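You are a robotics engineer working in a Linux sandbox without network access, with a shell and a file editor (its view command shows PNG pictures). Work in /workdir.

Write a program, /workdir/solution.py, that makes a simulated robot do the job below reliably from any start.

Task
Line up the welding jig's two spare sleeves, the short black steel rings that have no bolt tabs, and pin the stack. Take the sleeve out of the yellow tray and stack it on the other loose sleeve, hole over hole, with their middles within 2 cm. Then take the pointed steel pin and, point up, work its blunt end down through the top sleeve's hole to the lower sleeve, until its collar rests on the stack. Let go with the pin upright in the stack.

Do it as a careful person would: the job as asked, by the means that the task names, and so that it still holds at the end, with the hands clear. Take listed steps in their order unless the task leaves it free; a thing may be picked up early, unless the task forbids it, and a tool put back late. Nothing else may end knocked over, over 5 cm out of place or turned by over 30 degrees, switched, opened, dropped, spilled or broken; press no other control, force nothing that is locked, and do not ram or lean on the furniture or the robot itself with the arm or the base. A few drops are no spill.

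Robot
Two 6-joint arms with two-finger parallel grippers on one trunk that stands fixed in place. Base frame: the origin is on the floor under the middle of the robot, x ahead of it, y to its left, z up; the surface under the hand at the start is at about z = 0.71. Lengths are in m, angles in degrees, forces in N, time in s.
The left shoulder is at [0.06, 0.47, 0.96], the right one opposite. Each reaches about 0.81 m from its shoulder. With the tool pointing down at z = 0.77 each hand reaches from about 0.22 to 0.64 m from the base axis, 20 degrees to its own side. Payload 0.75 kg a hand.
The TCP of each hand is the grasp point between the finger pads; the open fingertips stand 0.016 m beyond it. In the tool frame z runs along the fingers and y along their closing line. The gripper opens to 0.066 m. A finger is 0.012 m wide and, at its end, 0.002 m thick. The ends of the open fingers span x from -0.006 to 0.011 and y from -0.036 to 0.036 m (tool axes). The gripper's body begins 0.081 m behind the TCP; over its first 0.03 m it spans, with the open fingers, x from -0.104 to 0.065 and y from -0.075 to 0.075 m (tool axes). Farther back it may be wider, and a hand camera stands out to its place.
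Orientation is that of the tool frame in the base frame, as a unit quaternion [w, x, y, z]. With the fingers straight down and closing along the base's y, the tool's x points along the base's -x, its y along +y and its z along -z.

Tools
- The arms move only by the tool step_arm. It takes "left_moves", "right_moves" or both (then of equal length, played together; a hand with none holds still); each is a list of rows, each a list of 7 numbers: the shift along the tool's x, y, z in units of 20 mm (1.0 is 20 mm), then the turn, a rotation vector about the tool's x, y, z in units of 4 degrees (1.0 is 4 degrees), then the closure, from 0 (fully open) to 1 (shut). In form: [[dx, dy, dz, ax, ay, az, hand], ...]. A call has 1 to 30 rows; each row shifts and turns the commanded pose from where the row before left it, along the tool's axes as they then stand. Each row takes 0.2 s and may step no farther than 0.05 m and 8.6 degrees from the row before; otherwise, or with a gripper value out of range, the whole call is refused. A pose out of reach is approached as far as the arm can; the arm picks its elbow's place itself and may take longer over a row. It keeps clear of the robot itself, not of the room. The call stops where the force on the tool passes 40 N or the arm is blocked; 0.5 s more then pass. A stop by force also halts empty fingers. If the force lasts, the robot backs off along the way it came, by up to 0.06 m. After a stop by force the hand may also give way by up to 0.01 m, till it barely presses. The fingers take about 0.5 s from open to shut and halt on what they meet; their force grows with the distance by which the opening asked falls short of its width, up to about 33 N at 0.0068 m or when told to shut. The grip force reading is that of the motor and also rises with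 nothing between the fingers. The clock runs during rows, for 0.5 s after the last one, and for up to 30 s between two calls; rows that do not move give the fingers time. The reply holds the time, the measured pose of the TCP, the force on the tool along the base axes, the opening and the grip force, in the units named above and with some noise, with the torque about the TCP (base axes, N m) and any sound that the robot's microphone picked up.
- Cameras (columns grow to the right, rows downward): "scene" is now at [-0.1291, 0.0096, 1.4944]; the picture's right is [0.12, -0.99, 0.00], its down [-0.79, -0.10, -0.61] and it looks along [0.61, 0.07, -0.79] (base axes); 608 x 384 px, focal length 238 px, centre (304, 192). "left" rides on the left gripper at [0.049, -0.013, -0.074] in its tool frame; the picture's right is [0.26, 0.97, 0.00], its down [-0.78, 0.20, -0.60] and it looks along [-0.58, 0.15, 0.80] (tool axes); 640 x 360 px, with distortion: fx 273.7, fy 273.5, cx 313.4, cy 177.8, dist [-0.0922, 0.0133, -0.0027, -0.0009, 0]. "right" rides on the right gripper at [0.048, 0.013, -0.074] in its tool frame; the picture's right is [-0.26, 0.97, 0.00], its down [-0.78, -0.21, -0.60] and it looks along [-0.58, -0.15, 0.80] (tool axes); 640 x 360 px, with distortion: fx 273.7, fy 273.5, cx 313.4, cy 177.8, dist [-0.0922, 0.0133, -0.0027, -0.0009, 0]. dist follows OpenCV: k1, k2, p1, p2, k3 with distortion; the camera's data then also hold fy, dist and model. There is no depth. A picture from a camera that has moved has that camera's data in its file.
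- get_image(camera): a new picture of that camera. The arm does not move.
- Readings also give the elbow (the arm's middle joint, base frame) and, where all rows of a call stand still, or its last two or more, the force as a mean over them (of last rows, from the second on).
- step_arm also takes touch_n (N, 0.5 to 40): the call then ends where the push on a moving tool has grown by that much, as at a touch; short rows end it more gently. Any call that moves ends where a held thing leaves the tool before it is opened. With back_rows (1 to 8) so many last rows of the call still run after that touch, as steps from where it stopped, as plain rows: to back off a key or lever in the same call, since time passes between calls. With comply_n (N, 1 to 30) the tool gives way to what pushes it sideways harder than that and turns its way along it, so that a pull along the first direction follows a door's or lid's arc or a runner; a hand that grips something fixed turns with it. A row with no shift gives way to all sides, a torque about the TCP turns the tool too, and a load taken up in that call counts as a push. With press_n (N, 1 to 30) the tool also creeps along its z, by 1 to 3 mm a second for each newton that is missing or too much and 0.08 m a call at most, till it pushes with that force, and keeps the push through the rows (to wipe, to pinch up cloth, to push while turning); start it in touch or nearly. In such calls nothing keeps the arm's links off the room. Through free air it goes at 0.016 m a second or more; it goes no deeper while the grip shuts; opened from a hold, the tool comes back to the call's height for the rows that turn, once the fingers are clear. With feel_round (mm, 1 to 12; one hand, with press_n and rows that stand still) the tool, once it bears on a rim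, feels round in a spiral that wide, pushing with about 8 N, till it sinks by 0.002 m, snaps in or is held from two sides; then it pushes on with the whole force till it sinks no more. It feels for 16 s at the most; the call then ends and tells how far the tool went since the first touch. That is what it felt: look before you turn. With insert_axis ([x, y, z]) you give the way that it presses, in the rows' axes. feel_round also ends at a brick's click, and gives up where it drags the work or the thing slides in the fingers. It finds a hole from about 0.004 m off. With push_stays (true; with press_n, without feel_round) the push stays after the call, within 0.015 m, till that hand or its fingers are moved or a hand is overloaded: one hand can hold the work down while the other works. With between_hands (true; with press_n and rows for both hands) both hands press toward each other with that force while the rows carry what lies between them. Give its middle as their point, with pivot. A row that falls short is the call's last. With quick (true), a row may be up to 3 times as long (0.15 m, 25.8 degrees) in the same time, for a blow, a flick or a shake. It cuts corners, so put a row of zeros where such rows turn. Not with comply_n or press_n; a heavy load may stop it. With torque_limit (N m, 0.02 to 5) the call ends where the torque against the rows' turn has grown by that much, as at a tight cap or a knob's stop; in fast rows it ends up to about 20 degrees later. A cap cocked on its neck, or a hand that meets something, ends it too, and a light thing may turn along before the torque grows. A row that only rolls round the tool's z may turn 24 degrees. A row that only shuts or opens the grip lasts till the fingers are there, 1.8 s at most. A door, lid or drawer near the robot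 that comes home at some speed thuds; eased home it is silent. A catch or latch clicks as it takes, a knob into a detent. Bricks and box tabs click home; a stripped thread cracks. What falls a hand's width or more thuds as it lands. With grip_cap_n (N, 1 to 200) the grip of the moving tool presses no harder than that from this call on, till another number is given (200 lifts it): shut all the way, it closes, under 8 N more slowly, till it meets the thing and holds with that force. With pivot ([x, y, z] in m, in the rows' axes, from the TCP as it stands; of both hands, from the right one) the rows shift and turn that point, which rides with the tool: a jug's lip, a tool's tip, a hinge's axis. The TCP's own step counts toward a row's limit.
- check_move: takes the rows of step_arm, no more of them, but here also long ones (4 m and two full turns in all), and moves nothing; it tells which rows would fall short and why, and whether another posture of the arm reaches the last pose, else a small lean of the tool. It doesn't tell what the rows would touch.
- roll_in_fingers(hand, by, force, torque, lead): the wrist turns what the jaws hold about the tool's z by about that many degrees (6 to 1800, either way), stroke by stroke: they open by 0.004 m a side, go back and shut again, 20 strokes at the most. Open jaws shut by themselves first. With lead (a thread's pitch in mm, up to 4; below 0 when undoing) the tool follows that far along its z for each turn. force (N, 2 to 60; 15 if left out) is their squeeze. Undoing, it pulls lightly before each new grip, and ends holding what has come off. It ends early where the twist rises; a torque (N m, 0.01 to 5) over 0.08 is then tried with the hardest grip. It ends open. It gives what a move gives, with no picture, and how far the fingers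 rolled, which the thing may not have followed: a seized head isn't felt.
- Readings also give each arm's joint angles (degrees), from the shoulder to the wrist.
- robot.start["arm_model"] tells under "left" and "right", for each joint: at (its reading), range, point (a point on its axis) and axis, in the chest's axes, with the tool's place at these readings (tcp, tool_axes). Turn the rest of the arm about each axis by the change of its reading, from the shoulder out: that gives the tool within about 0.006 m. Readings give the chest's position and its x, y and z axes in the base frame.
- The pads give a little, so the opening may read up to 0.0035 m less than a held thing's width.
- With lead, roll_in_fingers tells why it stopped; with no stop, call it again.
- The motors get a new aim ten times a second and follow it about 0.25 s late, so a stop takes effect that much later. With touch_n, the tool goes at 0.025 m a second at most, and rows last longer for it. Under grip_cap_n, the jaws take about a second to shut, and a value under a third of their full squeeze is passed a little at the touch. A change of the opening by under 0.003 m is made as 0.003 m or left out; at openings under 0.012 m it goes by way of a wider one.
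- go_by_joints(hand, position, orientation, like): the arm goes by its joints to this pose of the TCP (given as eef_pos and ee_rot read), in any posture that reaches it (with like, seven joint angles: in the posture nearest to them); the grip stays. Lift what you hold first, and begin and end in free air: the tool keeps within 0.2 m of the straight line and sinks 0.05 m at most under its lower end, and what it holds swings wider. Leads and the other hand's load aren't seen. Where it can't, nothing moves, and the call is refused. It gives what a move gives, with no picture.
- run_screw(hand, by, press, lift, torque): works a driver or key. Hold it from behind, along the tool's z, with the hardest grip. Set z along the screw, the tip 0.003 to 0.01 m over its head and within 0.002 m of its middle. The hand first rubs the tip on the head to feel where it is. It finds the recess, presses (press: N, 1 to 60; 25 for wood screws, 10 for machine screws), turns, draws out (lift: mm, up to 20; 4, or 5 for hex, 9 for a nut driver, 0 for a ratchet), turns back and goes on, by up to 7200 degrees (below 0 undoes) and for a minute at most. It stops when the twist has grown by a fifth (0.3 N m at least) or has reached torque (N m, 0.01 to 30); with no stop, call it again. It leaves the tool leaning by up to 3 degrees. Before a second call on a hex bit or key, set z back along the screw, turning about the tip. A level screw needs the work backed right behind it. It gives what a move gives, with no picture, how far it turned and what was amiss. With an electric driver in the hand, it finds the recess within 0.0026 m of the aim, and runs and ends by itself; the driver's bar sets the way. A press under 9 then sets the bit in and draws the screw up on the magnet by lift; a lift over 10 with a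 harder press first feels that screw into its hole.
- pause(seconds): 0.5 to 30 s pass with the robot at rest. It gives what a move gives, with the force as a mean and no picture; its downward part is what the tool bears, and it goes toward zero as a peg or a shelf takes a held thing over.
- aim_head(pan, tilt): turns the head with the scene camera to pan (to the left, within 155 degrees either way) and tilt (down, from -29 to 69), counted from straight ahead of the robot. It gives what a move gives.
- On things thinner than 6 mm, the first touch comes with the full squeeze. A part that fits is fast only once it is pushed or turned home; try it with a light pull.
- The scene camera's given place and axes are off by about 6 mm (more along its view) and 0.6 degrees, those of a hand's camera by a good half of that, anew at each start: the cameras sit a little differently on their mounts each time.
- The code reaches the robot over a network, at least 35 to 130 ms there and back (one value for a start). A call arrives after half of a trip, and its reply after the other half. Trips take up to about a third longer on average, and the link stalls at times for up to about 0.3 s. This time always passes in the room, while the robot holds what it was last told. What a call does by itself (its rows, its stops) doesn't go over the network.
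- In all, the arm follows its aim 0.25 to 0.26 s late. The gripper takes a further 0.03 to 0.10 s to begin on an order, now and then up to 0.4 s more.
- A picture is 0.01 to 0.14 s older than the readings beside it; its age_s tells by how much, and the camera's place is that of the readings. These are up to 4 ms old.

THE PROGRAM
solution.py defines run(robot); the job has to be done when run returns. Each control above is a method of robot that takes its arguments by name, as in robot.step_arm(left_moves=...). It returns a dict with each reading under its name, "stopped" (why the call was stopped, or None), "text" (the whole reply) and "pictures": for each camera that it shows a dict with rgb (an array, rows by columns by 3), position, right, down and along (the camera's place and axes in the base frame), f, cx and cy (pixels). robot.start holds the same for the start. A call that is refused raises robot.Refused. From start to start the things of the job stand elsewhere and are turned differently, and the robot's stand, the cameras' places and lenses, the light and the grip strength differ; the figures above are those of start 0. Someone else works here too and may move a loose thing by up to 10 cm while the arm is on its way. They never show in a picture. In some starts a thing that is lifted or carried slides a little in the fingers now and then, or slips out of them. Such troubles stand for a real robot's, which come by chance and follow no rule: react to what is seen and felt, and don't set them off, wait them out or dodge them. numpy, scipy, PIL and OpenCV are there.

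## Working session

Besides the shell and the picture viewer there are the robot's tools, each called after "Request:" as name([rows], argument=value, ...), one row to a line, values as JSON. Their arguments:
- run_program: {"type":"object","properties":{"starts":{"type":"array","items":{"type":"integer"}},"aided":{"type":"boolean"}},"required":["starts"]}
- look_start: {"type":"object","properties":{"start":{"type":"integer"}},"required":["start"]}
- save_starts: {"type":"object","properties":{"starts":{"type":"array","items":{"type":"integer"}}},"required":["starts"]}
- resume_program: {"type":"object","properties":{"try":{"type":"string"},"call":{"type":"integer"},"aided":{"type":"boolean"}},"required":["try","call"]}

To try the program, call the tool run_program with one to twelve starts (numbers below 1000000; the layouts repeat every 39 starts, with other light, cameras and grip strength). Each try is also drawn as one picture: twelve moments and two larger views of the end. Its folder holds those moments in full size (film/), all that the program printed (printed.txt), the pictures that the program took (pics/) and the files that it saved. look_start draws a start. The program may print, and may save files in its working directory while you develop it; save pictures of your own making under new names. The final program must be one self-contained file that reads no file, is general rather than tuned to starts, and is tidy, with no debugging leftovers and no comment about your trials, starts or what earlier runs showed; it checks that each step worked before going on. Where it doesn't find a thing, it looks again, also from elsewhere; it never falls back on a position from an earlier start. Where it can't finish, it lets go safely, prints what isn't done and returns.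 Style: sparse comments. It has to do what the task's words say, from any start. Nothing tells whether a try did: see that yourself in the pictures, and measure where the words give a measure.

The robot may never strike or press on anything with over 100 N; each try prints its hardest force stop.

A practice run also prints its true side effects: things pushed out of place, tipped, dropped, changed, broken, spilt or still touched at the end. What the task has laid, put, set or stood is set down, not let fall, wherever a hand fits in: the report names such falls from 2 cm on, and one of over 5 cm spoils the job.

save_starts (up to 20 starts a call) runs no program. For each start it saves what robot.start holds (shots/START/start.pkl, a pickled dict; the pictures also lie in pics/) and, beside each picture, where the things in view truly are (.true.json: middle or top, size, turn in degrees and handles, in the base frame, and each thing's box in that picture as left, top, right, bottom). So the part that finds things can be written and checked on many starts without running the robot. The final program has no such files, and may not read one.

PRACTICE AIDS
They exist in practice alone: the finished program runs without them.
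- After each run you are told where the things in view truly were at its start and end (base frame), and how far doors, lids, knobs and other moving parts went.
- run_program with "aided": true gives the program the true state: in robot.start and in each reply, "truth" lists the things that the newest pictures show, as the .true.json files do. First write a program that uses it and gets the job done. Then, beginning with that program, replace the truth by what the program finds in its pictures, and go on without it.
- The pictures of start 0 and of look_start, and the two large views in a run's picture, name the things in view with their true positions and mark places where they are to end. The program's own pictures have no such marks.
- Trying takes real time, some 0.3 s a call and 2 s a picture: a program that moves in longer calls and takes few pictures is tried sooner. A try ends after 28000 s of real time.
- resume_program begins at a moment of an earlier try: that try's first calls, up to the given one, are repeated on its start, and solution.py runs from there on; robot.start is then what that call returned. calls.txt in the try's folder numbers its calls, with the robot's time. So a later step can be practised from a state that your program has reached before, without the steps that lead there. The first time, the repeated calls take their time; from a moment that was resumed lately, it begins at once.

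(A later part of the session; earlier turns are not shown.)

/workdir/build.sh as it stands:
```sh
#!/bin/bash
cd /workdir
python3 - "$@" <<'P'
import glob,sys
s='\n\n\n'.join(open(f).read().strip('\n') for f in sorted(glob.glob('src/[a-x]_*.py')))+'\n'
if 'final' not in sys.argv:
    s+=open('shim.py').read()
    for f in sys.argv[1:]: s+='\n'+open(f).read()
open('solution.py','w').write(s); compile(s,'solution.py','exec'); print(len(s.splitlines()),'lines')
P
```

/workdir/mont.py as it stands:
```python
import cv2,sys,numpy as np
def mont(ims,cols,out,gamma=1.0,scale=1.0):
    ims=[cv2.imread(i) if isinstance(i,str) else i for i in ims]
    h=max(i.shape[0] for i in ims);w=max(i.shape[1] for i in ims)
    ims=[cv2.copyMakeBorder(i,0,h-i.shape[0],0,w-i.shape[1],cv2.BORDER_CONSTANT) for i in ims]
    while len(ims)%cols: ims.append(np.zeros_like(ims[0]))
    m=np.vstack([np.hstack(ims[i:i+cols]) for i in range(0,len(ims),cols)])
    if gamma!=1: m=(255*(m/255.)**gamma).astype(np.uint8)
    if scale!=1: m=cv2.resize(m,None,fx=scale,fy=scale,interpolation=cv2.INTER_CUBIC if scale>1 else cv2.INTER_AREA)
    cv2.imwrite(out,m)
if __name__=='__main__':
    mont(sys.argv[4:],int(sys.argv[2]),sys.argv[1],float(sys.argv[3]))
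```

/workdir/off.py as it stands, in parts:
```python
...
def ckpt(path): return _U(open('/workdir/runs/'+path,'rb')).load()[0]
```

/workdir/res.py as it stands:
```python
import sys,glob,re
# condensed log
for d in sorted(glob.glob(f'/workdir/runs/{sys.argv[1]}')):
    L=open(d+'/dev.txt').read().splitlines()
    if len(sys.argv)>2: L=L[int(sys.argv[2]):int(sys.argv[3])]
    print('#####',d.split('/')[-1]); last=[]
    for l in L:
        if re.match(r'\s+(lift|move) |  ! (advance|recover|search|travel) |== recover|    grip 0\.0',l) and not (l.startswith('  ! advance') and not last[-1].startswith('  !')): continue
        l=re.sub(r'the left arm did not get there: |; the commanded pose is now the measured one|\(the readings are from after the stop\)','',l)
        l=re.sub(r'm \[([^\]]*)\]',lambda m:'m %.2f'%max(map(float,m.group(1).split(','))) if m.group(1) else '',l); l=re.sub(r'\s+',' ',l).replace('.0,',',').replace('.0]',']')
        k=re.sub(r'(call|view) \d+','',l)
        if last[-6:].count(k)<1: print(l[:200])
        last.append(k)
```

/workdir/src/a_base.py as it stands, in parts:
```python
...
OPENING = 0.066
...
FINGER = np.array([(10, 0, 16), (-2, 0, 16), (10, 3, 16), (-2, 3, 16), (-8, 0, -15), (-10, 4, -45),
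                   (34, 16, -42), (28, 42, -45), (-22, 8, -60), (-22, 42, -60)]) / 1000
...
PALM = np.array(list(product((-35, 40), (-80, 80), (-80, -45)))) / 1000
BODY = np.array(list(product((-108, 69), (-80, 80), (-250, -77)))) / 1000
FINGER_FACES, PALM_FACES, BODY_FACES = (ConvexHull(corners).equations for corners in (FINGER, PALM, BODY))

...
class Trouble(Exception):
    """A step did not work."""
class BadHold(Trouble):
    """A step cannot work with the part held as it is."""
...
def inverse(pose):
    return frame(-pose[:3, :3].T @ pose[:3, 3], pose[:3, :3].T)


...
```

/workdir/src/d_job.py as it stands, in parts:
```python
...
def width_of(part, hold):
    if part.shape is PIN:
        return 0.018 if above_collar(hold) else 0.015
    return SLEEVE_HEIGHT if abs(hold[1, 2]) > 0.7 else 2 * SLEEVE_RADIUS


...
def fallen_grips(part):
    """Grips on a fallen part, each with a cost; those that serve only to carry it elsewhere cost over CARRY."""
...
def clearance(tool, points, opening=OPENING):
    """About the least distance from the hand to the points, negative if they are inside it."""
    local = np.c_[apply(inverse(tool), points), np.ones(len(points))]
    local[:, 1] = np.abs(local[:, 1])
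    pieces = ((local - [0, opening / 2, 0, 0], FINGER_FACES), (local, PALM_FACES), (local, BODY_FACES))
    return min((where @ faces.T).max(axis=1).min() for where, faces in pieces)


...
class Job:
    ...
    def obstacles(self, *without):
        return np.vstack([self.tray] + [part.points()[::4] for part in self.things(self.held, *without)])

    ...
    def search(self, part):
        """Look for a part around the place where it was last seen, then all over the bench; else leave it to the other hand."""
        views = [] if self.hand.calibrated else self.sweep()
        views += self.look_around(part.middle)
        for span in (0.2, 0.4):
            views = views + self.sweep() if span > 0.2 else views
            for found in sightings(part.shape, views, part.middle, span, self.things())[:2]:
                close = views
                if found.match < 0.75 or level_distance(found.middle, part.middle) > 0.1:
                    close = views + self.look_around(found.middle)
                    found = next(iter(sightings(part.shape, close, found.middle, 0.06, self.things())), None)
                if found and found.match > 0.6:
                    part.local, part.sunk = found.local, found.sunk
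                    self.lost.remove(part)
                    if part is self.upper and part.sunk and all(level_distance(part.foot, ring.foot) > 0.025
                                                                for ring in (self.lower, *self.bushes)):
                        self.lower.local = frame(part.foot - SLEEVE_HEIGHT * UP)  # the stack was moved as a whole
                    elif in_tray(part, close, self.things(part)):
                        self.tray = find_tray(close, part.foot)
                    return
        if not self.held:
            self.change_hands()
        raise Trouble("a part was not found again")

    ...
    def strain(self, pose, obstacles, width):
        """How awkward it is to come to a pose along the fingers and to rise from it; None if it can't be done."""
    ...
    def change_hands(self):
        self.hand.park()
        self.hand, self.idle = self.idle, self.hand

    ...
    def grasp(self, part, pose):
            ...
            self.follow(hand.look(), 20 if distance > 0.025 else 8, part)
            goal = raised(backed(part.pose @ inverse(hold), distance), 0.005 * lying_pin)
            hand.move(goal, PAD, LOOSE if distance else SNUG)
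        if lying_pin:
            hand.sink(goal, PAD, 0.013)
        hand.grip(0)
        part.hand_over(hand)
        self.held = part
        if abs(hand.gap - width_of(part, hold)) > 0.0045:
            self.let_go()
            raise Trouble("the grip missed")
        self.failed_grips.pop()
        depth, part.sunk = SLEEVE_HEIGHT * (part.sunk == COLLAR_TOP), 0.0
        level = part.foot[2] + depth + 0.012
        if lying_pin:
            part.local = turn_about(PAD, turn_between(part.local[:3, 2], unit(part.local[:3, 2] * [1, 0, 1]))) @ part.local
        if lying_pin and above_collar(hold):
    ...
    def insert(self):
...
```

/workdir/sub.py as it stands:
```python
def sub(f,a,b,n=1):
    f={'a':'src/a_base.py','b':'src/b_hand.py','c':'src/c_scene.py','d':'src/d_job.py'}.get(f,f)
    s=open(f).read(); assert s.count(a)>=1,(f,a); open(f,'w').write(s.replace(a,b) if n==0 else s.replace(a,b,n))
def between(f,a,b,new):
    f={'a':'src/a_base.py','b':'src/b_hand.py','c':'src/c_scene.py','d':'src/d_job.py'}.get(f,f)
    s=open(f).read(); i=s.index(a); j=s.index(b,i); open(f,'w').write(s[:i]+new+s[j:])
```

```bash
cd /workdir; head -60 runs/033_start40/dev.txt | cut -c1-220; python3 res.py 033_start52 | head -70
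```

```text
== advance, call 0
cal True [ 0.   -0.21 -0.36 -0.23 -0.48  1.15]
survey [('pin', [536.0, 180.0, 712.0]), ('upper', [336.0, 230.0, 714.0]), ('lower', [503.0, 10.0, 713.0]), ('?', [535.0, 100.0, 713.0]), ('?', [536.0, 180.0, 712.0]), ('?', [534.0, -276.0, 714.0])]
== advance, call 25
plan left (22.0, -91.0)
    grip 0.056 0.0559
  v12 upper [335.4 231.3 715.8] m 0.94 
  v13 upper [335.4 231.3 715.1] m 0.94 
    move 2 [ 0.53 -0.58  0.32 -0.26 -0.06 -0.03]
  v14 upper [335.4 231.1 714.8] m 0.90 
    move 0 [ 0.49 -0.74  0.04 -0.26 -0.07 -0.03]
    grip 0 0.0396
    lift 7
  v15 held [ 9.6  0.  21.8] ax [22.  -0.6] m [0.97] gap 0.0396 z 729.4
plan left (22.0, -46.1)
  ! travel the left arm did not get there: stopped in row 8 (left hand): the held thing left the tool; the commanded pose is now the measured one view 15 call 53
  ! advance the left arm did not get there: stopped in row 8 (left hand): the held thing left the tool; the commanded pose is now the measured one view 15 call 53
== recover, call 53
    grip 0 0.0
    grip 0.066 0.066
== advance, call 58
  sightings 7 [(0.76, [428.0, 193.0, 736.0], [0.0, 1.0, -0.0]), (0.76, [428.0, 193.0, 736.0], [0.0, 1.0, -0.0]), (0.57, [428.0, 191.0, 737.0], [-0.1, 1.0, -0.1])]
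search upper [428. 193. 736.] [ 0.01  1.   -0.  ] 0.0 view 22
== advance, call 92
    grip 0.056 0.0559
  v23 upper [426.4 177.2 736. ] m 0.80 
  v24 upper [426.5 176.9 735.9] m 0.75 
  v25 upper [425.5 176.4 735.3] m 0.79 
  v26 upper [426.4 175.6 735.1] m 0.60 
    move 6 [-0.93  0.55 -0.5   0.23  0.29  0.13]
  v27 upper [424.5 174.9 735.5] m 0.64 
    move 5 [ 0.61 -0.93  0.58  0.08 -0.16  0.12]
    grip 0 0.0442
    lift 7
  v28 held [18.3  2.2 12.4] ax [55.6  1.8] m [0.88] gap 0.0442 z 753.0
== advance, call 127
plan left (55.6, 3.9)
  v29 held [18.5  1.7 11.9] ax [55.5  2. ] m [0.8, 0.79, 0.4, 0.4, 0.38, 0.8] gap 0.0439 z 771.0
  v29 lower [503.  10. 713.] m 0.49 rel [-56.46 -18.95  27.99] MISS
  ! advance a part is not where it was view 29 call 134
== recover, call 134
    grip 0 0.0439
    lift 7
  v30 held [18.7  1.6 12. ] ax [56.2  2.2] m [0.82, 0.83, 0.44, 0.42, 0.42, 0.83] gap 0.0439 z 784.9
== advance, call 145
  sightings 3 []
  sightings 15 []
  ! search a part was not found again view 45 call 183
  ! advance a part was not found again view 45 call 183
== recover, call 183
    grip 0 0.0437
    lift 0
  v46 held [18.5  2.1 12.2] ax [56.3  1.6] m [0.83, 0.81, 0.82, 0.81, 0.42, 0.8] gap 0.0437 z 891.6
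== advance, call 187
  sightings 3 []
  sightings 15 []
  ! search a part was not found again view 61 call 225
  ! advance a part was not found again view 61 call 225
== recover, call 225
    grip 0 0.0437
##### 033_start52
== advance, call 0
cal True [ 0. -0.05 -0.04 2.2 0.61 -3.21]
survey [('pin', [424, 74, 708]), ('upper', [224, 127, 711]), ('lower', [220, -86, 708]), ('?', [422, -5, 710]), ('?', [424, 74, 709])]
plan left (18, -154.4)
 v12 upper [225.3 126.8 713. ] m 0.85 
 v13 upper [225.2 126.6 712.6] m 0.85 
 v14 upper [225.2 126.3 712.4] m 0.74 
 grip 0 0.0426
 v15 held [13.8 -0.3 36.6] ax [18.1 1.7] m 0.73 gap 0.0426 z 712.5
 v16 held [13.8 -0.4 36.7] ax [18. 1.9] m 0.83 gap 0.0426 z 726.1
plan left (18, -153.9)
 v17 held [13.7 -0. 37.1] ax [17.9 0.9] m 0.73 gap 0.0426 z 769.7
 v17 lower [220. -84.6 709. ] m 0.96 rel [-7.27 65.12 30.69]
 v18 held [13.7 -0. 37.1] ax [17.9 0.9] m 0.98 gap 0.0426 z 752.4
 v18 lower [220.1 -85.4 709. ] m 0.66 rel [ 0.02 -1. 13.4 ]
 v19 held [13.7 -0. 37.1] ax [17.9 0.9] m 0.96 gap 0.0426 z 743.8
 v19 lower [220.1 -85.1 709. ] m 0.77 rel [-0.38 -0.73 4.81]
 sink 12 [-0.31 1.43 1.57 0.16 -0.13 -0.45] lag 0.31 -0.22
 v20 held [13.5 -0.2 37.1] ax [17.8 1.5] m 0.95 gap 0.0426 z 737.6
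 let go at [218.85 -87.69 737.64] [ 0.01 -0. 1. ]
 v21 upper [219.3 -88.4 738. ] m 0.93 
 v21 lower [220.3 -86.1 709. ] m 0.67 
== advance, call 247
plan left (22, -47.4)
 v22 pin [425.9 73.1 706.5] m 0.99 
 v23 pin [425. 73.5 706.9] m 1.00 
 v24 pin [424.7 73.5 707.3] m 0.98 
 grip 0 0.0169
 v25 held [22.4 0.6 54.6] ax [22.6 -0.1] m 0.94 gap 0.0169 z 750.5
plan left (22.6, -74.1)
 v26 held [22.4 0.6 54.6] ax [22.6 -0.1] m 0.99 gap 0.0169 z 795.4
 v26 upper [219. -87.5 738.5] m 1.00 rel [29.27 52.61 26.9 ]
 v26 lower [220.1 -84.9 709. ] m 1.00 rel [28.22 50.03 56.41]
 v27 held [22.4 0.6 54.6] ax [22.4 -0.1] m 0.99 gap 0.0169 z 782.9
 v27 upper [218.8 -87.5 738.6] m 0.96 rel [ 0.25 2.1 14.27]
 v27 lower [220.1 -84.9 709. ] m 0.96 rel [-1.07 -0.52 43.89]
 v28 held [22.3 0.7 54.5] ax [22.3 -0.1] m 0.97 gap 0.0169 z 774.6
 v28 upper [218.8 -87.6 738.5] m 0.96 rel [-0.37 0.9 6.06]
 v28 lower [220.1 -84.9 709. ] m 0.96 rel [-1.71 -1.8 35.57]
 sink 20 [ 1.01 0.16 8.32 -0.07 -0.3 -0.13] lag 0.18 0.04
 sink 19 [-0.94 0.4 1.55 -0.04 0.05 -0.32] lag 0.75 0.27
 v29 held [22.2 0.6 54.6] ax [22.1 -0.1] m 0.97 gap 0.0169 z 737.0
 let go at [220.48 -84.98 737. ] [0. 0. 1.]
 v30 pin [220.5 -86. 736.4] m 0.94 
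 v30 upper [220.1 -83.4 738.3] m 1.00 
 v30 lower [220.1 -84.9 709. ] m 1.00 
== advance, call 392
```

View /workdir/runs/033_start40/film.png

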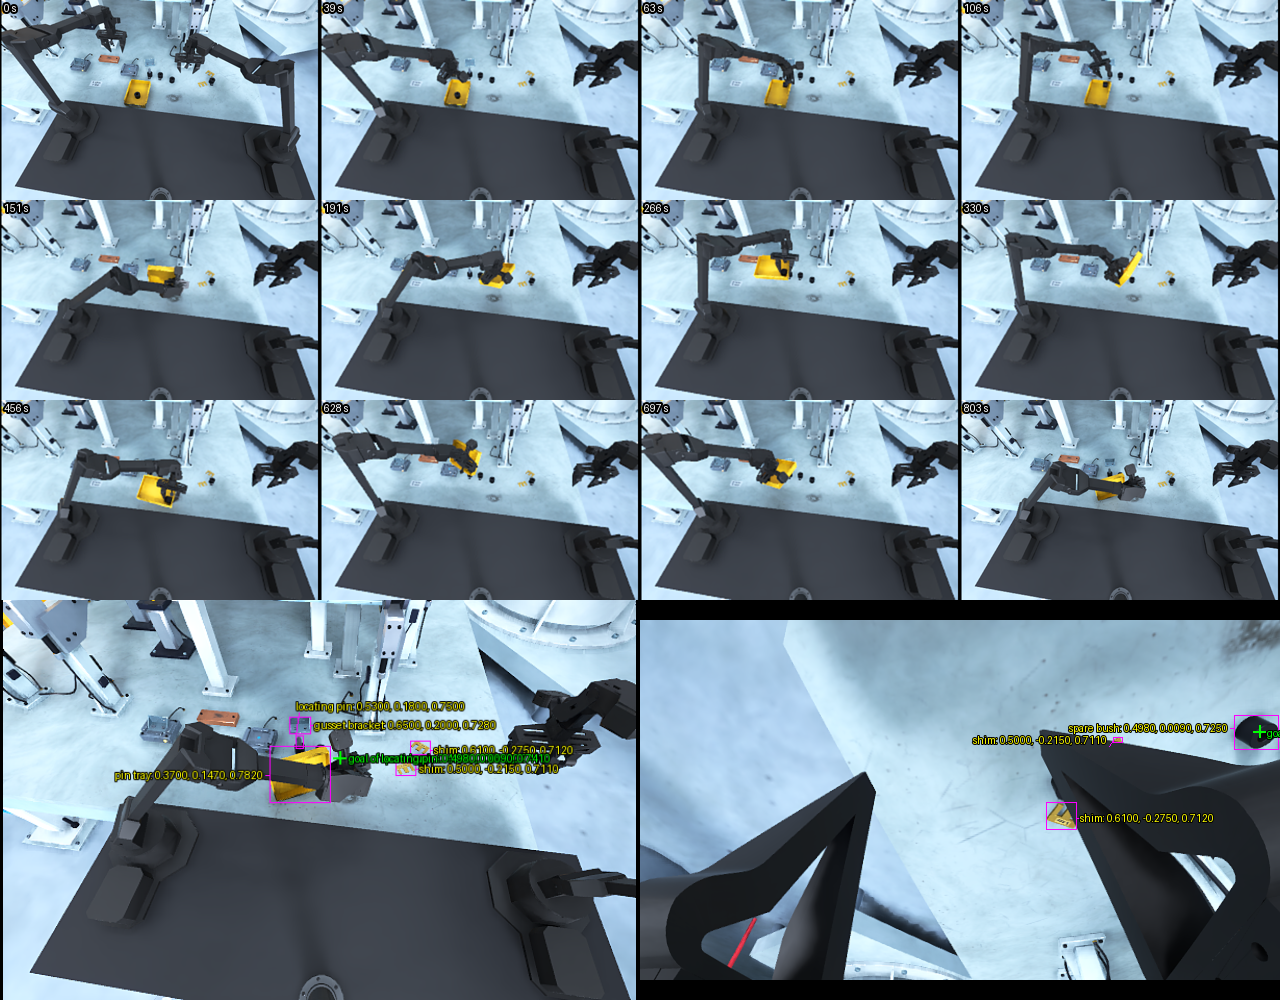

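```bash
cd /workdir; cat t30.py; python3 t30.py 033_start40 22 23 25 27 28 29; cp v/a.png v/b.png; python3 t30.py 033_start52 14 15 16 20
```

```text
from off import *
# last fit of each part per view, 2 columns
run=sys.argv[1]; st,H,V=load('runs/'+run); ims=[]
for i in map(int,sys.argv[2:]):
    v=V[i]; h=v.hand; parts=[]; seen=[]
    for name,local,held,m,_ in sorted(v.e['fits'],key=lambda f:-f[3]):
        if any(n==name and hd==held and (held or norm(l[:3,3]-local[:3,3])<.02) for n,hd,l in seen): continue
        seen.append((name,held,local))
        p=Part(PIN if name=='pin' else SLEEVE,local); p.holder=h if held else None; parts.append(p); print(i,name,held,round(m,2),local[:3,3]*1e3)
    h.joints,h.bias,h.mount=v.e['joints'],v.e['bias'],v.e['mount']
    im=overlay(v,parts[:4],s=1 if len(sys.argv)>8 else 2,others=[]); im=cv2.resize(im,(800,450),interpolation=cv2.INTER_AREA) if len(sys.argv)<=8 else im
    cv2.putText(im,str(i),(5,20),0,.7,(0,255,255),2); ims.append(im)
if len(ims)%2: ims.append(ims[0]*0)
cv2.imwrite('v/a.png',np.vstack([np.hstack(ims[i:i+2]) for i in range(0,len(ims),2)]))
22 sleeve False 0.26 [233.2   79.3  740.65]
22 sleeve False 0.23 [200.06  24.27 728.34]
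22 sleeve False 0.22 [213.43  62.5  737.32]
22 sleeve False 0.2 [194.81  38.24 743.26]
22 sleeve False 0.17 [193.47  38.45 712.14]
23 sleeve False 0.8 [426.41 177.22 735.96]
25 sleeve False 0.79 [425.49 176.36 735.28]
27 sleeve False 0.64 [424.48 174.87 735.53]
28 sleeve True 0.88 [18.35  2.25 12.36]
29 sleeve True 0.8 [18.54  1.66 11.93]
29 sleeve False 0.5 [530.98  -5.39 716.18]
29 sleeve False 0.41 [500.59   7.91 714.47]
29 sleeve False 0.35 [518.63  32.88 714.52]
29 sleeve False 0.24 [473.46  11.16 714.59]
29 sleeve False 0.19 [481.88  -7.35 713.25]
29 sleeve False 0.11 [489.06  34.06 710.88]
14 sleeve False 0.74 [225.18 126.29 712.44]
15 sleeve True 0.73 [13.82 -0.3  36.61]
16 sleeve True 0.83 [13.75 -0.4  36.72]
20 sleeve True 0.95 [13.52 -0.2  37.09]
```

View /workdir/v/b.png

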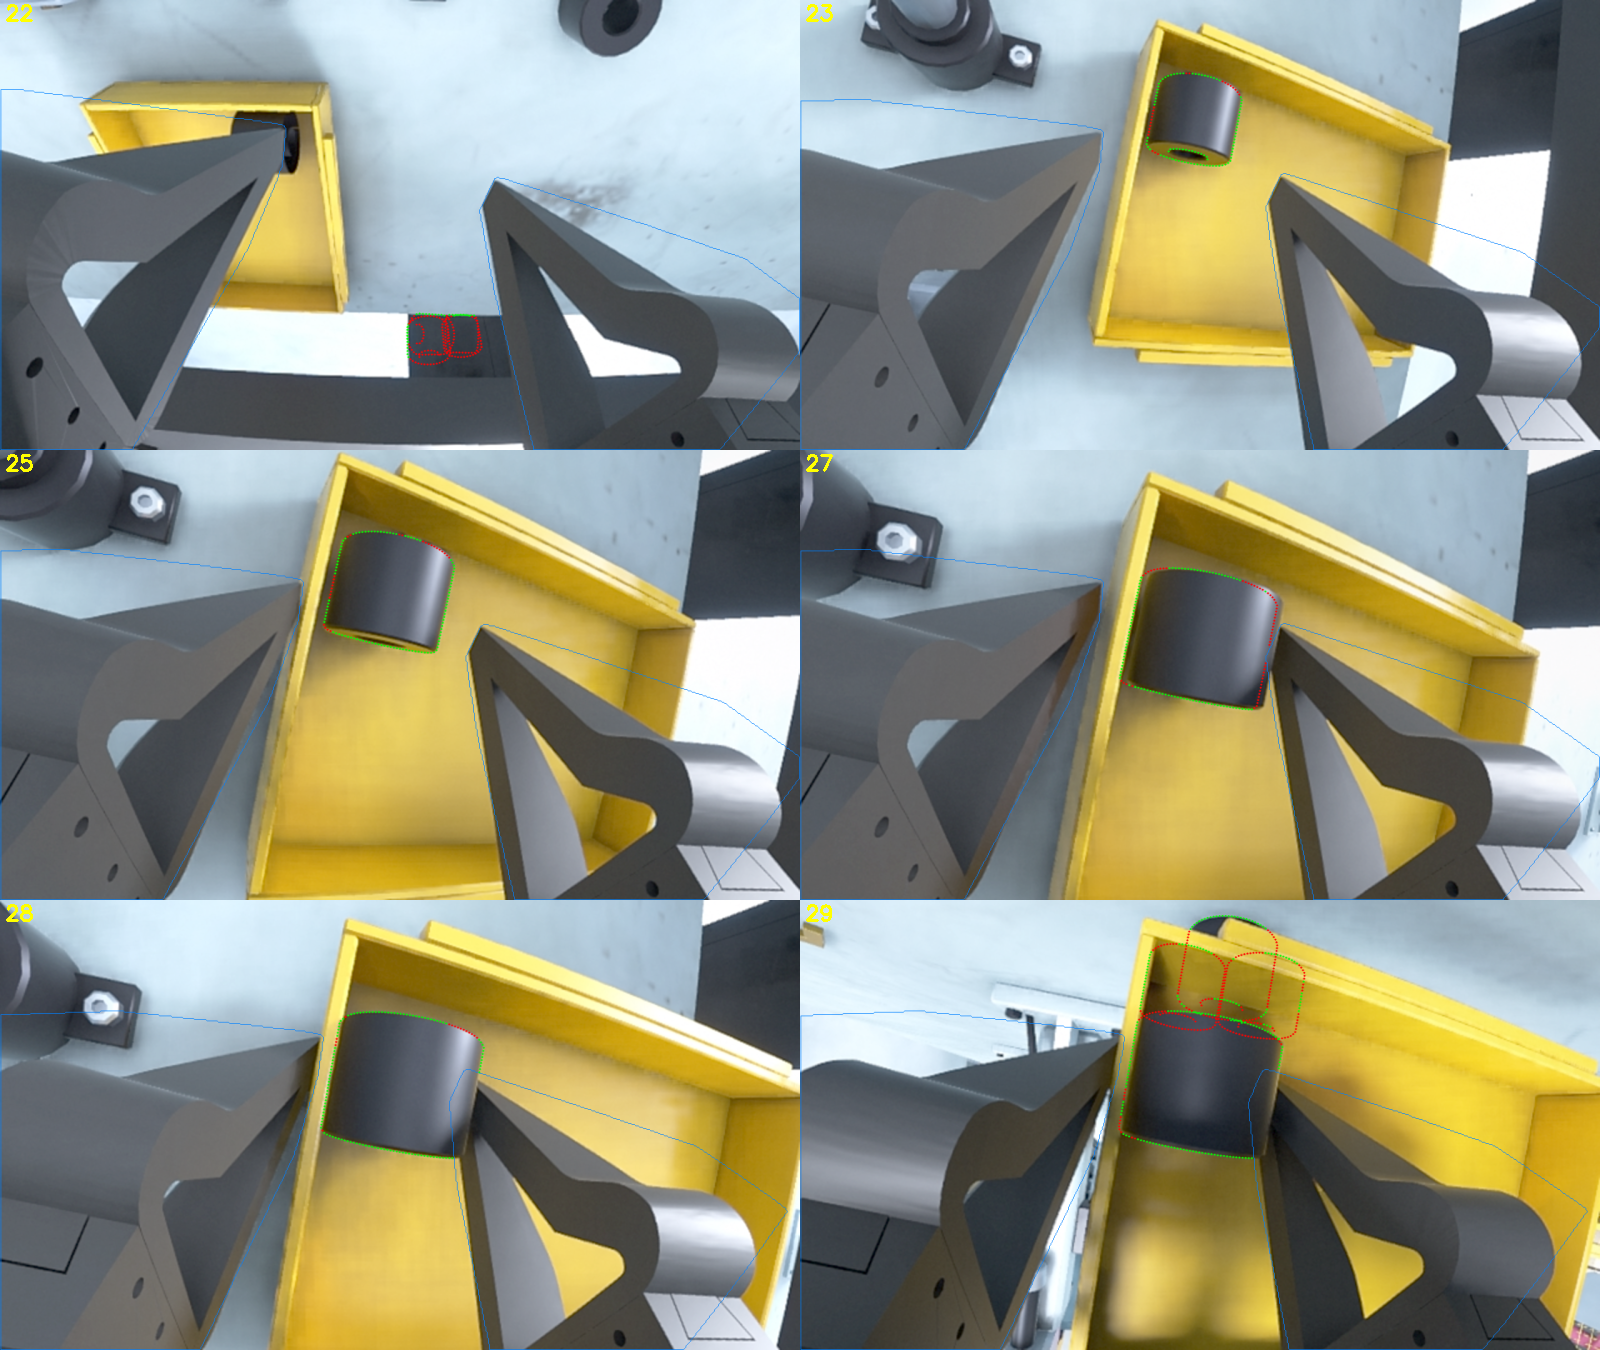

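View /workdir/v/a.png

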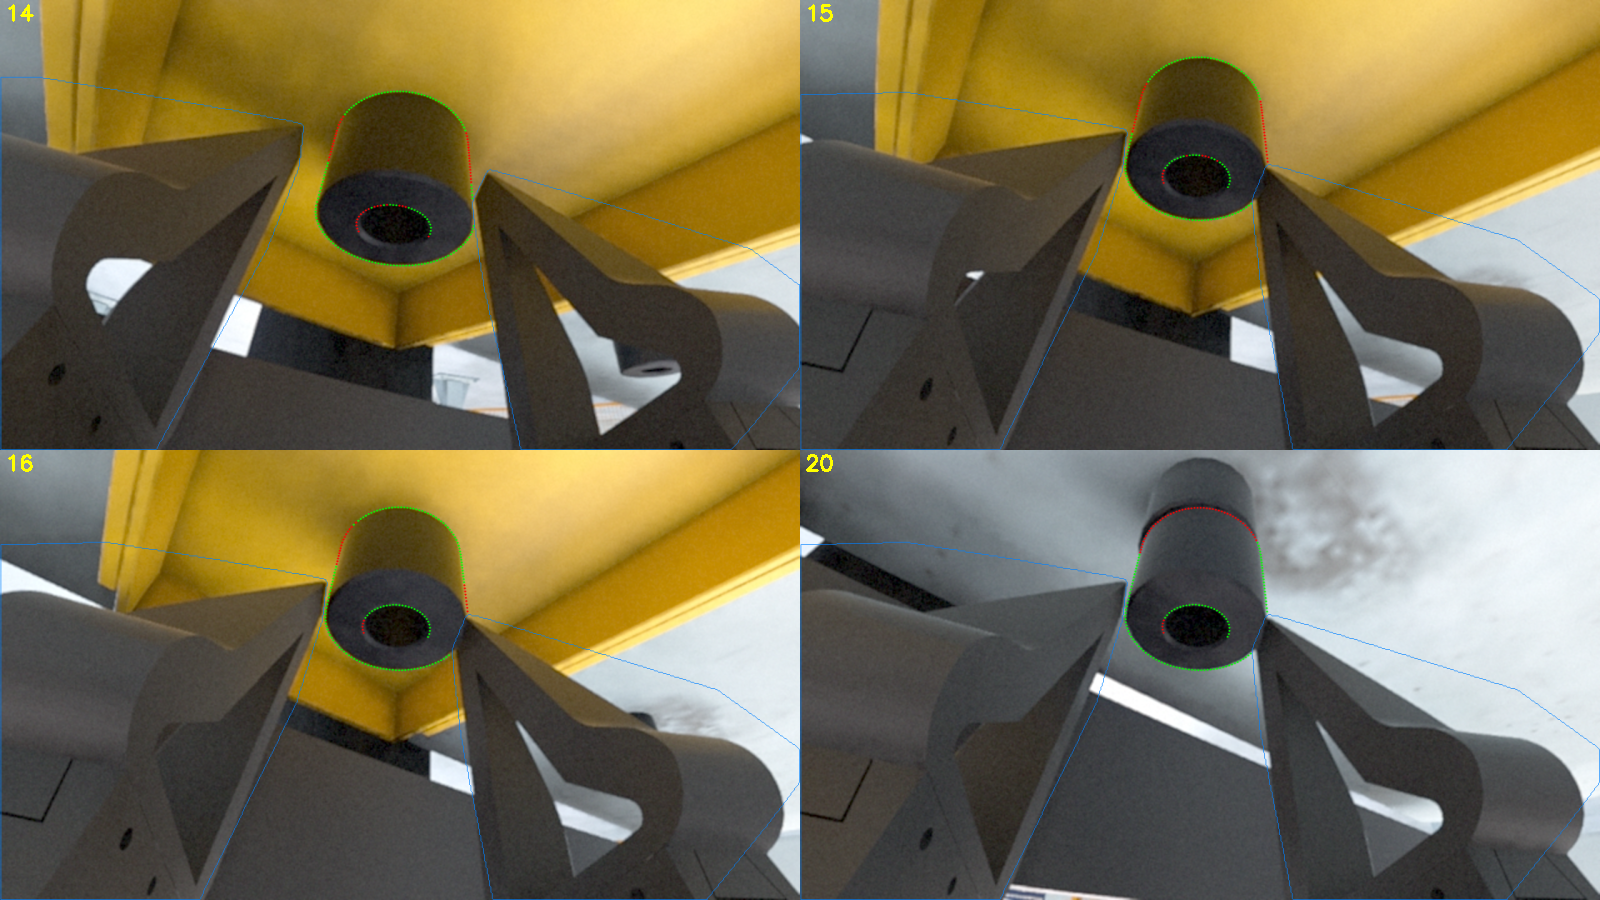

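```bash
cd /workdir; cat runs/*/dev.txt | grep -E '^\s+grip 0 0\.0[1-9]' | awk '{print $3}' | sort | uniq -c | tr '\n' ';'; echo; cat mc.py; cat devhooks.py | head -90
```

```text
      9 0.0124;      2 0.0125;      4 0.0126;      1 0.0128;      1 0.0138;      1 0.0146;      3 0.0166;      2 0.0167;     64 0.0168;     20 0.0169;     25 0.017;     18 0.0171;      4 0.0172;      1 0.0173;      4 0.0175;      1 0.0176;      4 0.0177;      1 0.0178;      1 0.0179;      1 0.0208;      1 0.0225;      1 0.0244;      1 0.0247;      1 0.0248;      1 0.0274;      1 0.0297;      1 0.0298;      1 0.0299;      2 0.03;      2 0.0305;      1 0.0345;      6 0.0394;     30 0.0395;     36 0.0396;      2 0.0397;     21 0.0398;      4 0.0399;      2 0.04;      2 0.0401;      1 0.0402;      5 0.0403;      1 0.0406;      1 0.0409;      1 0.041;      2 0.0411;      1 0.0412;      2 0.0413;      3 0.0414;      1 0.0415;      1 0.0416;      2 0.0417;      5 0.0418;      3 0.042;      3 0.0421;      6 0.0422;      1 0.0423;      9 0.0425;      8 0.0426;      8 0.0435;      5 0.0437;      1 0.0439;      1 0.0442;
# offline Monte Carlo of the righting plans, with a box model of the deck
from off import *
import multiprocessing as mp
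G=np.array(list(product(np.linspace(-.104,.065,3),np.linspace(-.075,.075,3),np.linspace(-.111,-.081,2)))+list(product((-.04,.04),(-.04,.04),(-.15,-.2,-.24))))
def accepts(self,poses,margin=.005):
    self.n=getattr(self,'n',0)+1
    for p in poses:
        if self.solve(p,.02) is None: return False
        q=apply(p,G)
        if np.any((q[:,0]<DECK_EDGE+margin+.015)&(q[:,2]<DECK_TOP+margin+.015)): return False
    return True
Hand.accepts=accepts
def one(a):
    d,seed=a; rng=np.random.default_rng(seed)
    j=ckpt(d); j.failed_grips=[]; j.far_limit=j.pin.foot[0]+.05; up=j.upper.foot.copy(); pin0=j.pin.foot.copy(); kind=(sys.argv[3:] or ['pin','tray','lie','head'])[seed%len(sys.argv[3:] or range(4))]
    part=j.pin if kind=='pin' else j.upper
    if kind=='pin': j.upper.local=raised(j.lower.local,.03)
    ob=j.obstacles(part)
    for _ in range(500):
        a0=pin0 if kind=='pin' else up
        spot=(up+rng.uniform(-.1,.1,3) if kind=='tray' else a0+(j.lower.foot-a0)*rng.uniform(0,1)+rng.normal(0,.04,3)); spot[2]=TABLE
        c=j.tray[:4].mean(0); ins=np.all(np.abs(spot-c)[:2]<[.1,.075]); spot[2]+=.004*ins
        if kind=='tray' and not ins: continue
        p=resting(part.shape,spot,rng.uniform(0,7),{'pin':98,'head':180}.get(kind,90)*DEG)
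        if cdist(p.points(),ob).min()>.003 and spot[0]>.22 and min(level_distance(spot,r.foot) for r in j.things(part))>.03: break
    part.local=p.local; part.sunk=0; s='%s %s %s yaw %.0f:'%(d[4:12],kind,spot[:2],np.degrees(np.arctan2(p.axis[1],p.axis[0]))); t=time.time()
    for it in range(5):
        for k in range(4):
            pose=j.righting_grip(part,j.obstacles(part),CARRY if k<2 else np.inf)
            if pose is not None: break
            j.hand,j.idle=j.idle,j.hand
        else: return s+' NO GRIP'
        hold=inverse(pose)@part.pose; w=width_of(part,hold); room=clearance(pose,j.obstacles(part),w+.014)
        hold=turn_about(PAD,[0,rng.normal(0,2)*DEG,0])@hold
        if part.shape is PIN and apply(inverse(hold),PAD)[2]>COLLAR_TOP: hold=turn_about(PAD,[0,np.sign(hold[0,2])*rng.uniform(40,62)*DEG,0])@hold
        part.local,part.holder,j.held=hold,j.hand,part
        try: hd,spot,heading=j.way_down()
        except Trouble: return s+' NO WAY DOWN'
        ax=(standing(hd,spot,heading)@hold)[:3,2]; tilt=np.degrees(np.arccos(np.clip(ax[2],-1,1)))
        s+=' [%s%s hold %.0f room %.0f -> %.0f]'%(j.hand.side[0],' roll' if abs(pose[2,1])>.1 else '',np.degrees(lean_of(hold)),room*1e3,tilt)
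        part.holder=j.held=None
        if tilt<30: return s+' ok %.0fs %d'%(time.time()-t,getattr(j.hand,'n',0))
        part.local=resting(part.shape,spot,np.arctan2(ax[1],ax[0])+rng.normal(0,.1),(180 if tilt>150 else 98 if part.shape is PIN else 90)*DEG).local
    return s+' LOOP'
if __name__=='__main__':
    D=[sorted(glob.glob(d+'/ck_*'),key=lambda f:int(f.split('_')[-1][:-4]))[1][5:] for d in sorted(glob.glob('runs/025_start*'))]
    with mp.Pool(2) as P:
        for s in P.imap(one,[(D[k//4%len(D)],k) for k in range(int(sys.argv[1]),int(sys.argv[2]))]): print(s,flush=True)
def _wrap(cls, name, after=None, before=None):
    if not hasattr(cls, name): return
    f = getattr(cls, name)
    def g(self, *a, **k):
        if before: before(self, *a, **k)
        try: r = f(self, *a, **k)
        except Trouble as t:
            _say("  !", name, t, "view", len(_LOG) - 1, "call", _N["all"]); raise
        if after: after(self, r, *a, **k)
        return r
    g.__name__ = name
    setattr(cls, name, g)
_F = open("dev.txt", "w")
def _say(*a): print(*a, file=_F, flush=True)
def _nm(j, p): return "pin" if p is j.pin else "upper" if p is j.upper else "lower" if p is j.lower else "?"
def _send2(self, path, **k):
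    _N["calls"] += 1
    try: _send(self, path, **k)
    finally: _MOV.append((self.side, self.command.copy(), self.joints.copy(), len(path), "", self.gap, len(_LOG)))
    if _N["last"]["stopped"] or "sound" in _N["last"]["text"] or "heard" in _N["last"]["text"]: _say("TEXT", [l for l in _N["last"]["text"].splitlines() if "ound" in l or "heard" in l])
Hand.send = _send2
def _m(view): return _LOG[view.index]["fits"][-1][3] if _LOG[view.index]["fits"] else -1
def _mh(view): return [round(f[3], 2) for f in _LOG[view.index]["fits"] if f[2]]
def _tr(j, r, part, view, *a):
    s = ""
    if j.held: s = "rel %s" % ((j.held.foot - part.at(.03)) * 1e3)
    _say("  v%d %s %s m %.2f %s%s" % (view.index, _nm(j, part), (part.foot * 1e3).round(1), _m(view), s, "" if r else " MISS"))
_wrap(Job, "track", _tr)
def _th(j, r, view, *b):
    l = j.held.local
    _say("  v%d held %s ax %s m %s gap %.4f z %.1f" % (view.index, (l[:3, 3] * 1e3).round(1), np.degrees([np.arctan2(-l[0, 2], -l[2, 2]), l[1, 2]]).round(1), _mh(view), j.hand.gap, j.held.foot[2] * 1e3))
_wrap(Job, "track_held", _th)
_wrap(Job, "plan", lambda j, r, *a: _say("plan", j.hand.side, r and (np.degrees(lean_of(r[0])).round(1).item(), np.degrees(r[1]).round(1).item())))
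def _sb(h, *a): _N["c0"] = _N["calls"]
def _er(h, goal, point): return h.error(goal, point) * np.repeat([1e3, 57.3], 3)
_wrap(Hand, "move", lambda h, r, goal, point=PAD, tol=LOOSE: _say("    move", _N["calls"] - _N["c0"], _er(h, goal, point)) if tol is SNUG or _N["calls"] - _N["c0"] > 4 else None, _sb)
_wrap(Hand, "sink", lambda h, r, goal, point, d: _say("    sink", _N["calls"] - _N["c0"], _er(h, goal, point), "lag %.2f %.2f" % (np.degrees(h.lag), np.degrees(h.free_lag))), _sb)
_wrap(Hand, "lift", lambda h, r, *a: _say("    lift", _N["calls"] - _N["c0"]), _sb)
_wrap(Hand, "grip", lambda h, r, o, *a: _say("    grip", o, h.gap, *a))
_wrap(Hand, "calibrate", lambda h, r, v: _say("cal", r, np.degrees(h.bias)))
_wrap(Job, "survey", lambda j, r: _say("survey", [(_nm(j, p), (p.foot * 1e3).round().tolist()) for p in j.things()]))
_wrap(Job, "search", lambda j, r, p: _say("search", _nm(j, p), (p.middle * 1e3).round(), p.axis, p.sunk, "view", len(_LOG) - 1))
_wrap(Job, "righting_grip", lambda j, r, p, ob, most=None: None if most else _say("righting none") if r is None else _say("righting", _nm(j, p), "z", r[:3, 2], "x", r[:3, 0], "hold lean %.0f" % np.degrees(lean_of(inverse(r) @ p.pose))))
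_wrap(Job, "put_aside", None, lambda j, *a: _say("put_aside", _nm(j, j.held)))
_sg = sightings
def sightings(*a):
    r = _sg(*a); _say("  sightings", len(a[1]), [(round(p.match, 2), (p.middle * 1e3).round().tolist(), p.axis.round(1).tolist()) for p in r[:3]]); return r
_wrap(Job, "way_down", lambda j, r: _say("  way down lean %.0f" % np.degrees(lean_of(r[0])), r[1], "heading %.0f" % np.degrees(r[2]), "axis", (standing(*r) @ j.held.local)[:3, 2]))
def _adv(j):
    _N["adv"] = _N.get("adv", 0) + 1
    _mod(); _P(open("ck_%d.pkl" % _N["all"], "wb")).dump((j, _N["all"], _N["start"])); _say("== advance, call", _N["all"])
_wrap(Job, "advance", None, _adv)
_wrap(Job, "change_hands", lambda j, r: _say("hand", j.hand.side)); _wrap(Job, "recover", None, lambda j, t: _say("== recover, call", _N["all"])); _wrap(Job, "travel"); _wrap(Job, "let_go", None, lambda j: _say("    let go at", j.held.foot * 1e3, j.held.axis))
```

```bash
cd /workdir; cat > /tmp/e.py <<'E'
import sys; sys.path.insert(0,'/workdir')
from sub import *
sub('a','''FINGER_FACES, PALM_FACES, BODY_FACES = (ConvexHull(corners).equations for corners in (FINGER, PALM, BODY))''',
'''JAW = np.vstack([FINGER, FINGER - [0, OPENING, 0]])  # a finger with the room that it sweeps as it shuts
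JAW_FACES, PALM_FACES, BODY_FACES = (ConvexHull(corners).equations for corners in (JAW, PALM, BODY))''')
sub('d','FINGER_FACES','JAW_FACES')
sub('d','if abs(hand.gap - width_of(part, hold)) > 0.0045:','if not -0.0045 < hand.gap - width_of(part, hold) < 0.003:')
sub('d','''        if not self.held:
            self.change_hands()
        raise Trouble("a part was not found again")''','''        if self.held:
            raise BadHold("a part was not found again past the held one")
        self.change_hands()
        raise Trouble("a part was not found again")''')
E
python3 /tmp/e.py; ./build.sh; cat off.py | head -50; ls runs/033_start40/ck*|head -20
```

```text
1451 lines
import pickle,types,sys,glob,time
exec(''.join(open(f).read() for f in sorted(glob.glob('/workdir/src/[a-x]_*.py'))))
from mont import mont
np.set_printoptions(suppress=True,linewidth=220,precision=2)
def replay(run,side='left',idx=1):
    data=pickle.load(open(run+'/log.pkl','rb')); start,L=data[0],data[idx]
    h=Hand(types.SimpleNamespace(start=start),side); V=[]
    for t,r,d in L: h.note(r); V.append(View(d['pictures'][side],h))
    return start,h,V
def overlay(view,parts,box=None,s=3,gamma=.6,others=None):
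    im=view.rgb[:,:,::-1].copy(); im=(255*(im/255.)**gamma).astype(np.uint8)
    c,_=cv2.findContours(view.fingers,cv2.RETR_LIST,cv2.CHAIN_APPROX_NONE)
    im=cv2.resize(im,None,fx=s,fy=s,interpolation=cv2.INTER_CUBIC)
    cv2.drawContours(im,[k*s+s//2 for k in c],-1,(255,128,0),1)
    for k,p in enumerate(parts):
        o=p.outline(view,parts[:k] if others is None else others)
        if o is None: continue
        g,w=find_edges(view.grey,o[1],o[2],o[3],2.5)
        for uv,gg,ww in zip(o[1],g,w): cv2.circle(im,tuple(np.round(((uv+.5)*s-.5)*8).astype(int)),8,(0,255,0) if abs(gg)<1 and ww>.1 else (0,0,255),-1,cv2.LINE_AA,3)
    if box: im=im[box[1]*s:box[3]*s,box[0]*s:box[2]*s]
    return im
def load(run,upto=None):
    start,L=pickle.load(open(run+'/log.pkl','rb')); H={s:Hand(types.SimpleNamespace(start=start),s) for s in('left','right')}; V=[]
    for e in L:
        h=H[e['side']]; h.joints,h.gap,h.bias,h.mount=e['joints'],e['gap'],e['bias'],e['mount']
        v=View(e['pic'],h); v.e=e; V.append(v)
    return start,H,V
def truth(st,name): return [np.array(t['centre']) for t in st['truth'] if t['name']==name]
def surveyed(run):
    import os
    st,H,V=load(run); h=H['left']; f=run+'/cal.pkl'; V=V[:12]
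    if os.path.exists(f): h.bias,h.mount=pickle.load(open(f,'rb'))
    else:
        h.bias,h.mount=V[0].e['bias'],V[0].e['mount']; h.calibrate(V); pickle.dump((h.bias,h.mount),open(f,'wb'))
    for v in V: v.refresh()
    return st,h,V
import types as _t
_m=_t.ModuleType('solmod'); sys.modules['solmod']=_m
for _k in ('Hand','Job','Part','View'): setattr(_m,_k,globals()[_k])
class _U(pickle.Unpickler):
    def persistent_load(self,k): return {'PIN':PIN,'SLEEVE':SLEEVE,'robot':types.SimpleNamespace(check_move=lambda **k:{'text':'every row is in reach'})}[k]
def ckpt(path): return _U(open('/workdir/runs/'+path,'rb')).load()[0]
runs/033_start40/ck_0.pkl
runs/033_start40/ck_127.pkl
runs/033_start40/ck_145.pkl
runs/033_start40/ck_187.pkl
runs/033_start40/ck_229.pkl
runs/033_start40/ck_25.pkl
runs/033_start40/ck_271.pkl
runs/033_start40/ck_312.pkl
runs/033_start40/ck_355.pkl
runs/033_start40/ck_397.pkl
runs/033_start40/ck_438.pkl
runs/033_start40/ck_479.pkl
runs/033_start40/ck_521.pkl
runs/033_start40/ck_562.pkl
runs/033_start40/ck_58.pkl
runs/033_start40/ck_603.pkl
runs/033_start40/ck_644.pkl
runs/033_start40/ck_685.pkl
runs/033_start40/ck_92.pkl
```

```bash
cd /workdir; cat > t40.py <<'E'
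from off import *
j=ckpt('033_start40/ck_92.pkl'); p=j.upper; print(p.middle,p.axis, j.tray[:4])
ob=j.obstacles(p)
for h in (j.hand,j.idle):
    j.hand=h; o=[]
    for cost,pose in fallen_grips(p):
        w=width_of(p,inverse(pose)@p.pose); s=j.strain(pose,ob,w)
        if s is not None: o.append((cost+s,cost,pose,w,clearance(pose,ob,w+.014)))
    for c,c0,pose,w,cl in sorted(o,key=lambda t:t[0])[:5]: print(h.side,round(c,1),round(c0,1),pose[:3,2],pose[:3,1],w,round(cl*1e3,1))
E
python3 t40.py; python3 mc.py 0 40 tray | cut -c1-170
```

```text
[0.43 0.19 0.74] [ 0.01  1.   -0.  ] [[0.26 0.15 0.74]
 [0.26 0.3  0.74]
 [0.46 0.3  0.74]
 [0.46 0.15 0.74]]
left 56.2 28.6 [-0.26  0.   -0.97] [0.01 1.   0.  ] 0.03 -1.2
left 61.7 28.0 [ 0.  0. -1.] [0.01 1.   0.  ] 0.03 -1.8
left 64.4 28.6 [ 0.26 -0.   -0.97] [-0.01 -1.    0.  ] 0.03 -1.5
left 65.4 28.0 [ 0.  0. -1.] [-0.01 -1.    0.  ] 0.03 -1.4
left 77.6 28.6 [-0.26  0.   -0.97] [-0.01 -1.    0.  ] 0.03 -2.4
start0/c tray [0.37 0.24] yaw -33: [l roll hold 60 room 2 -> 0] ok 1s 21
start0/c tray [0.3  0.24] yaw -58: [l hold 61 room 4 -> 0] ok 1s 21
start0/c tray [0.31 0.27] yaw -106: [l roll hold -47 room 2 -> 3] ok 0s 10
start0/c tray [0.3  0.24] yaw -125: [l hold -67 room 12 -> 90] [r roll hold -53 room 9 -> 9] ok 5s 68
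start11/ tray [0.25 0.15] yaw 70: [l hold -2 room -0 -> 90] [r hold 48 room 4 -> 0] ok 3s 7
start11/ tray [0.3  0.25] yaw -162: NO GRIP
start11/ tray [0.23 0.15] yaw 150: [l roll hold -123 room 2 -> 95] [r hold 50 room 62 -> 0] ok 2s 4
start11/ tray [0.31 0.2 ] yaw -161: [l roll hold -76 room 5 -> 88] [r hold -56 room 7 -> 12] ok 5s 20
start13/ tray [0.28 0.2 ] yaw 176: NO GRIP
start13/ tray [0.28 0.09] yaw -121: [l hold -122 room 4 -> 94] [r hold 49 room 22 -> 0] ok 2s 7
start13/ tray [0.32 0.13] yaw 113: [l hold 92 room -1 -> 90] [l hold -47 room 3 -> 3] ok 1s 7
start13/ tray [0.25 0.1 ] yaw -94: [l roll hold 90 room 6 -> 86] [r hold 49 room 31 -> 0] ok 2s 7
start17/ tray [0.23 0.21] yaw -172: [l hold -118 room 5 -> 90] [l hold -53 room 5 -> 9] ok 1s 13
start17/ tray [0.36 0.3 ] yaw 105: NO GRIP
start17/ tray [0.35 0.2 ] yaw -15: [l hold 25 room 5 -> 90] [l hold -54 room 5 -> 10] ok 1s 8
start17/ tray [0.32 0.29] yaw 18: NO GRIP
start19/ tray [0.24 0.17] yaw 140: [l hold 83 room 7 -> 90] [r roll hold -53 room 20 -> 9] ok 4s 69
start19/ tray [0.31 0.17] yaw -14: [l hold 91 room 9 -> 87] [r hold -43 room 15 -> 0] ok 2s 9
start19/ tray [0.32 0.19] yaw -129: NO GRIP
start19/ tray [0.29 0.19] yaw 8: [l hold -56 room 2 -> 12] ok 0s 20
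start2/c tray [0.29 0.24] yaw 132: NO GRIP
start2/c tray [0.29 0.2 ] yaw 36: [l hold -94 room 10 -> 90] [l hold -56 room 4 -> 12] ok 1s 22
start2/c tray [0.27 0.16] yaw -150: [l hold -122 room 10 -> 94] [r hold -44 room 39 -> 0] ok 2s 6
start2/c tray [0.27 0.21] yaw 46: [l roll hold 61 room 3 -> 9] ok 1s 24
start23/ tray [0.39 0.22] yaw -157: [l hold -106 room 7 -> 94] [l hold -41 room 21 -> 0] ok 1s 23
start23/ tray [0.45 0.26] yaw 120: [l hold 55 room 2 -> 0] ok 0s 10
start23/ tray [0.42 0.18] yaw -74: [l roll hold 93 room 2 -> 89] [r roll hold -54 room 7 -> 10] ok 2s 3
start23/ tray [0.46 0.2 ] yaw 130: [l roll hold -52 room 3 -> 8] ok 1s 17
start28/ tray [0.34 0.15] yaw -32: [l hold 8 room 6 -> 90] [l roll hold -50 room 6 -> 6] ok 1s 17
start28/ tray [0.26 0.16] yaw 96: [l roll hold -106 room 10 -> 94] [l roll hold -57 room 8 -> 13] ok 2s 66
start28/ tray [0.23 0.17] yaw -122: [l hold -7 room -3 -> 90] [l roll hold -56 room 10 -> 12] ok 1s 18
start28/ tray [0.28 0.21] yaw 21: [l hold -113 room 5 -> 90] [l roll hold -50 room 9 -> 6] ok 1s 20
start30/ tray [0.39 0.1 ] yaw 164: [l hold 28 room 23 -> 90] [l hold -54 room 4 -> 10] ok 1s 5
start30/ tray [0.37 0.09] yaw 102: [l hold 45 room 2 -> 0] ok 0s 2
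start30/ tray [0.41 0.08] yaw -7: [l hold 91 room 17 -> 87] [r roll hold -55 room 5 -> 11] ok 2s 3
start30/ tray [0.35 0.07] yaw 20: [l hold -51 room 7 -> 7] ok 0s 2
start36/ tray [0.42 0.27] yaw -9: [l hold 58 room 7 -> 0] ok 0s 17
start36/ tray [0.42 0.3 ] yaw -78: [l roll hold 56 room 6 -> 0] ok 1s 16
start36/ tray [0.38 0.26] yaw 54: [l hold -45 room 2 -> 1] ok 1s 13
start36/ tray [0.38 0.28] yaw 123: [l hold 52 room 6 -> 0] ok 0s 14
```

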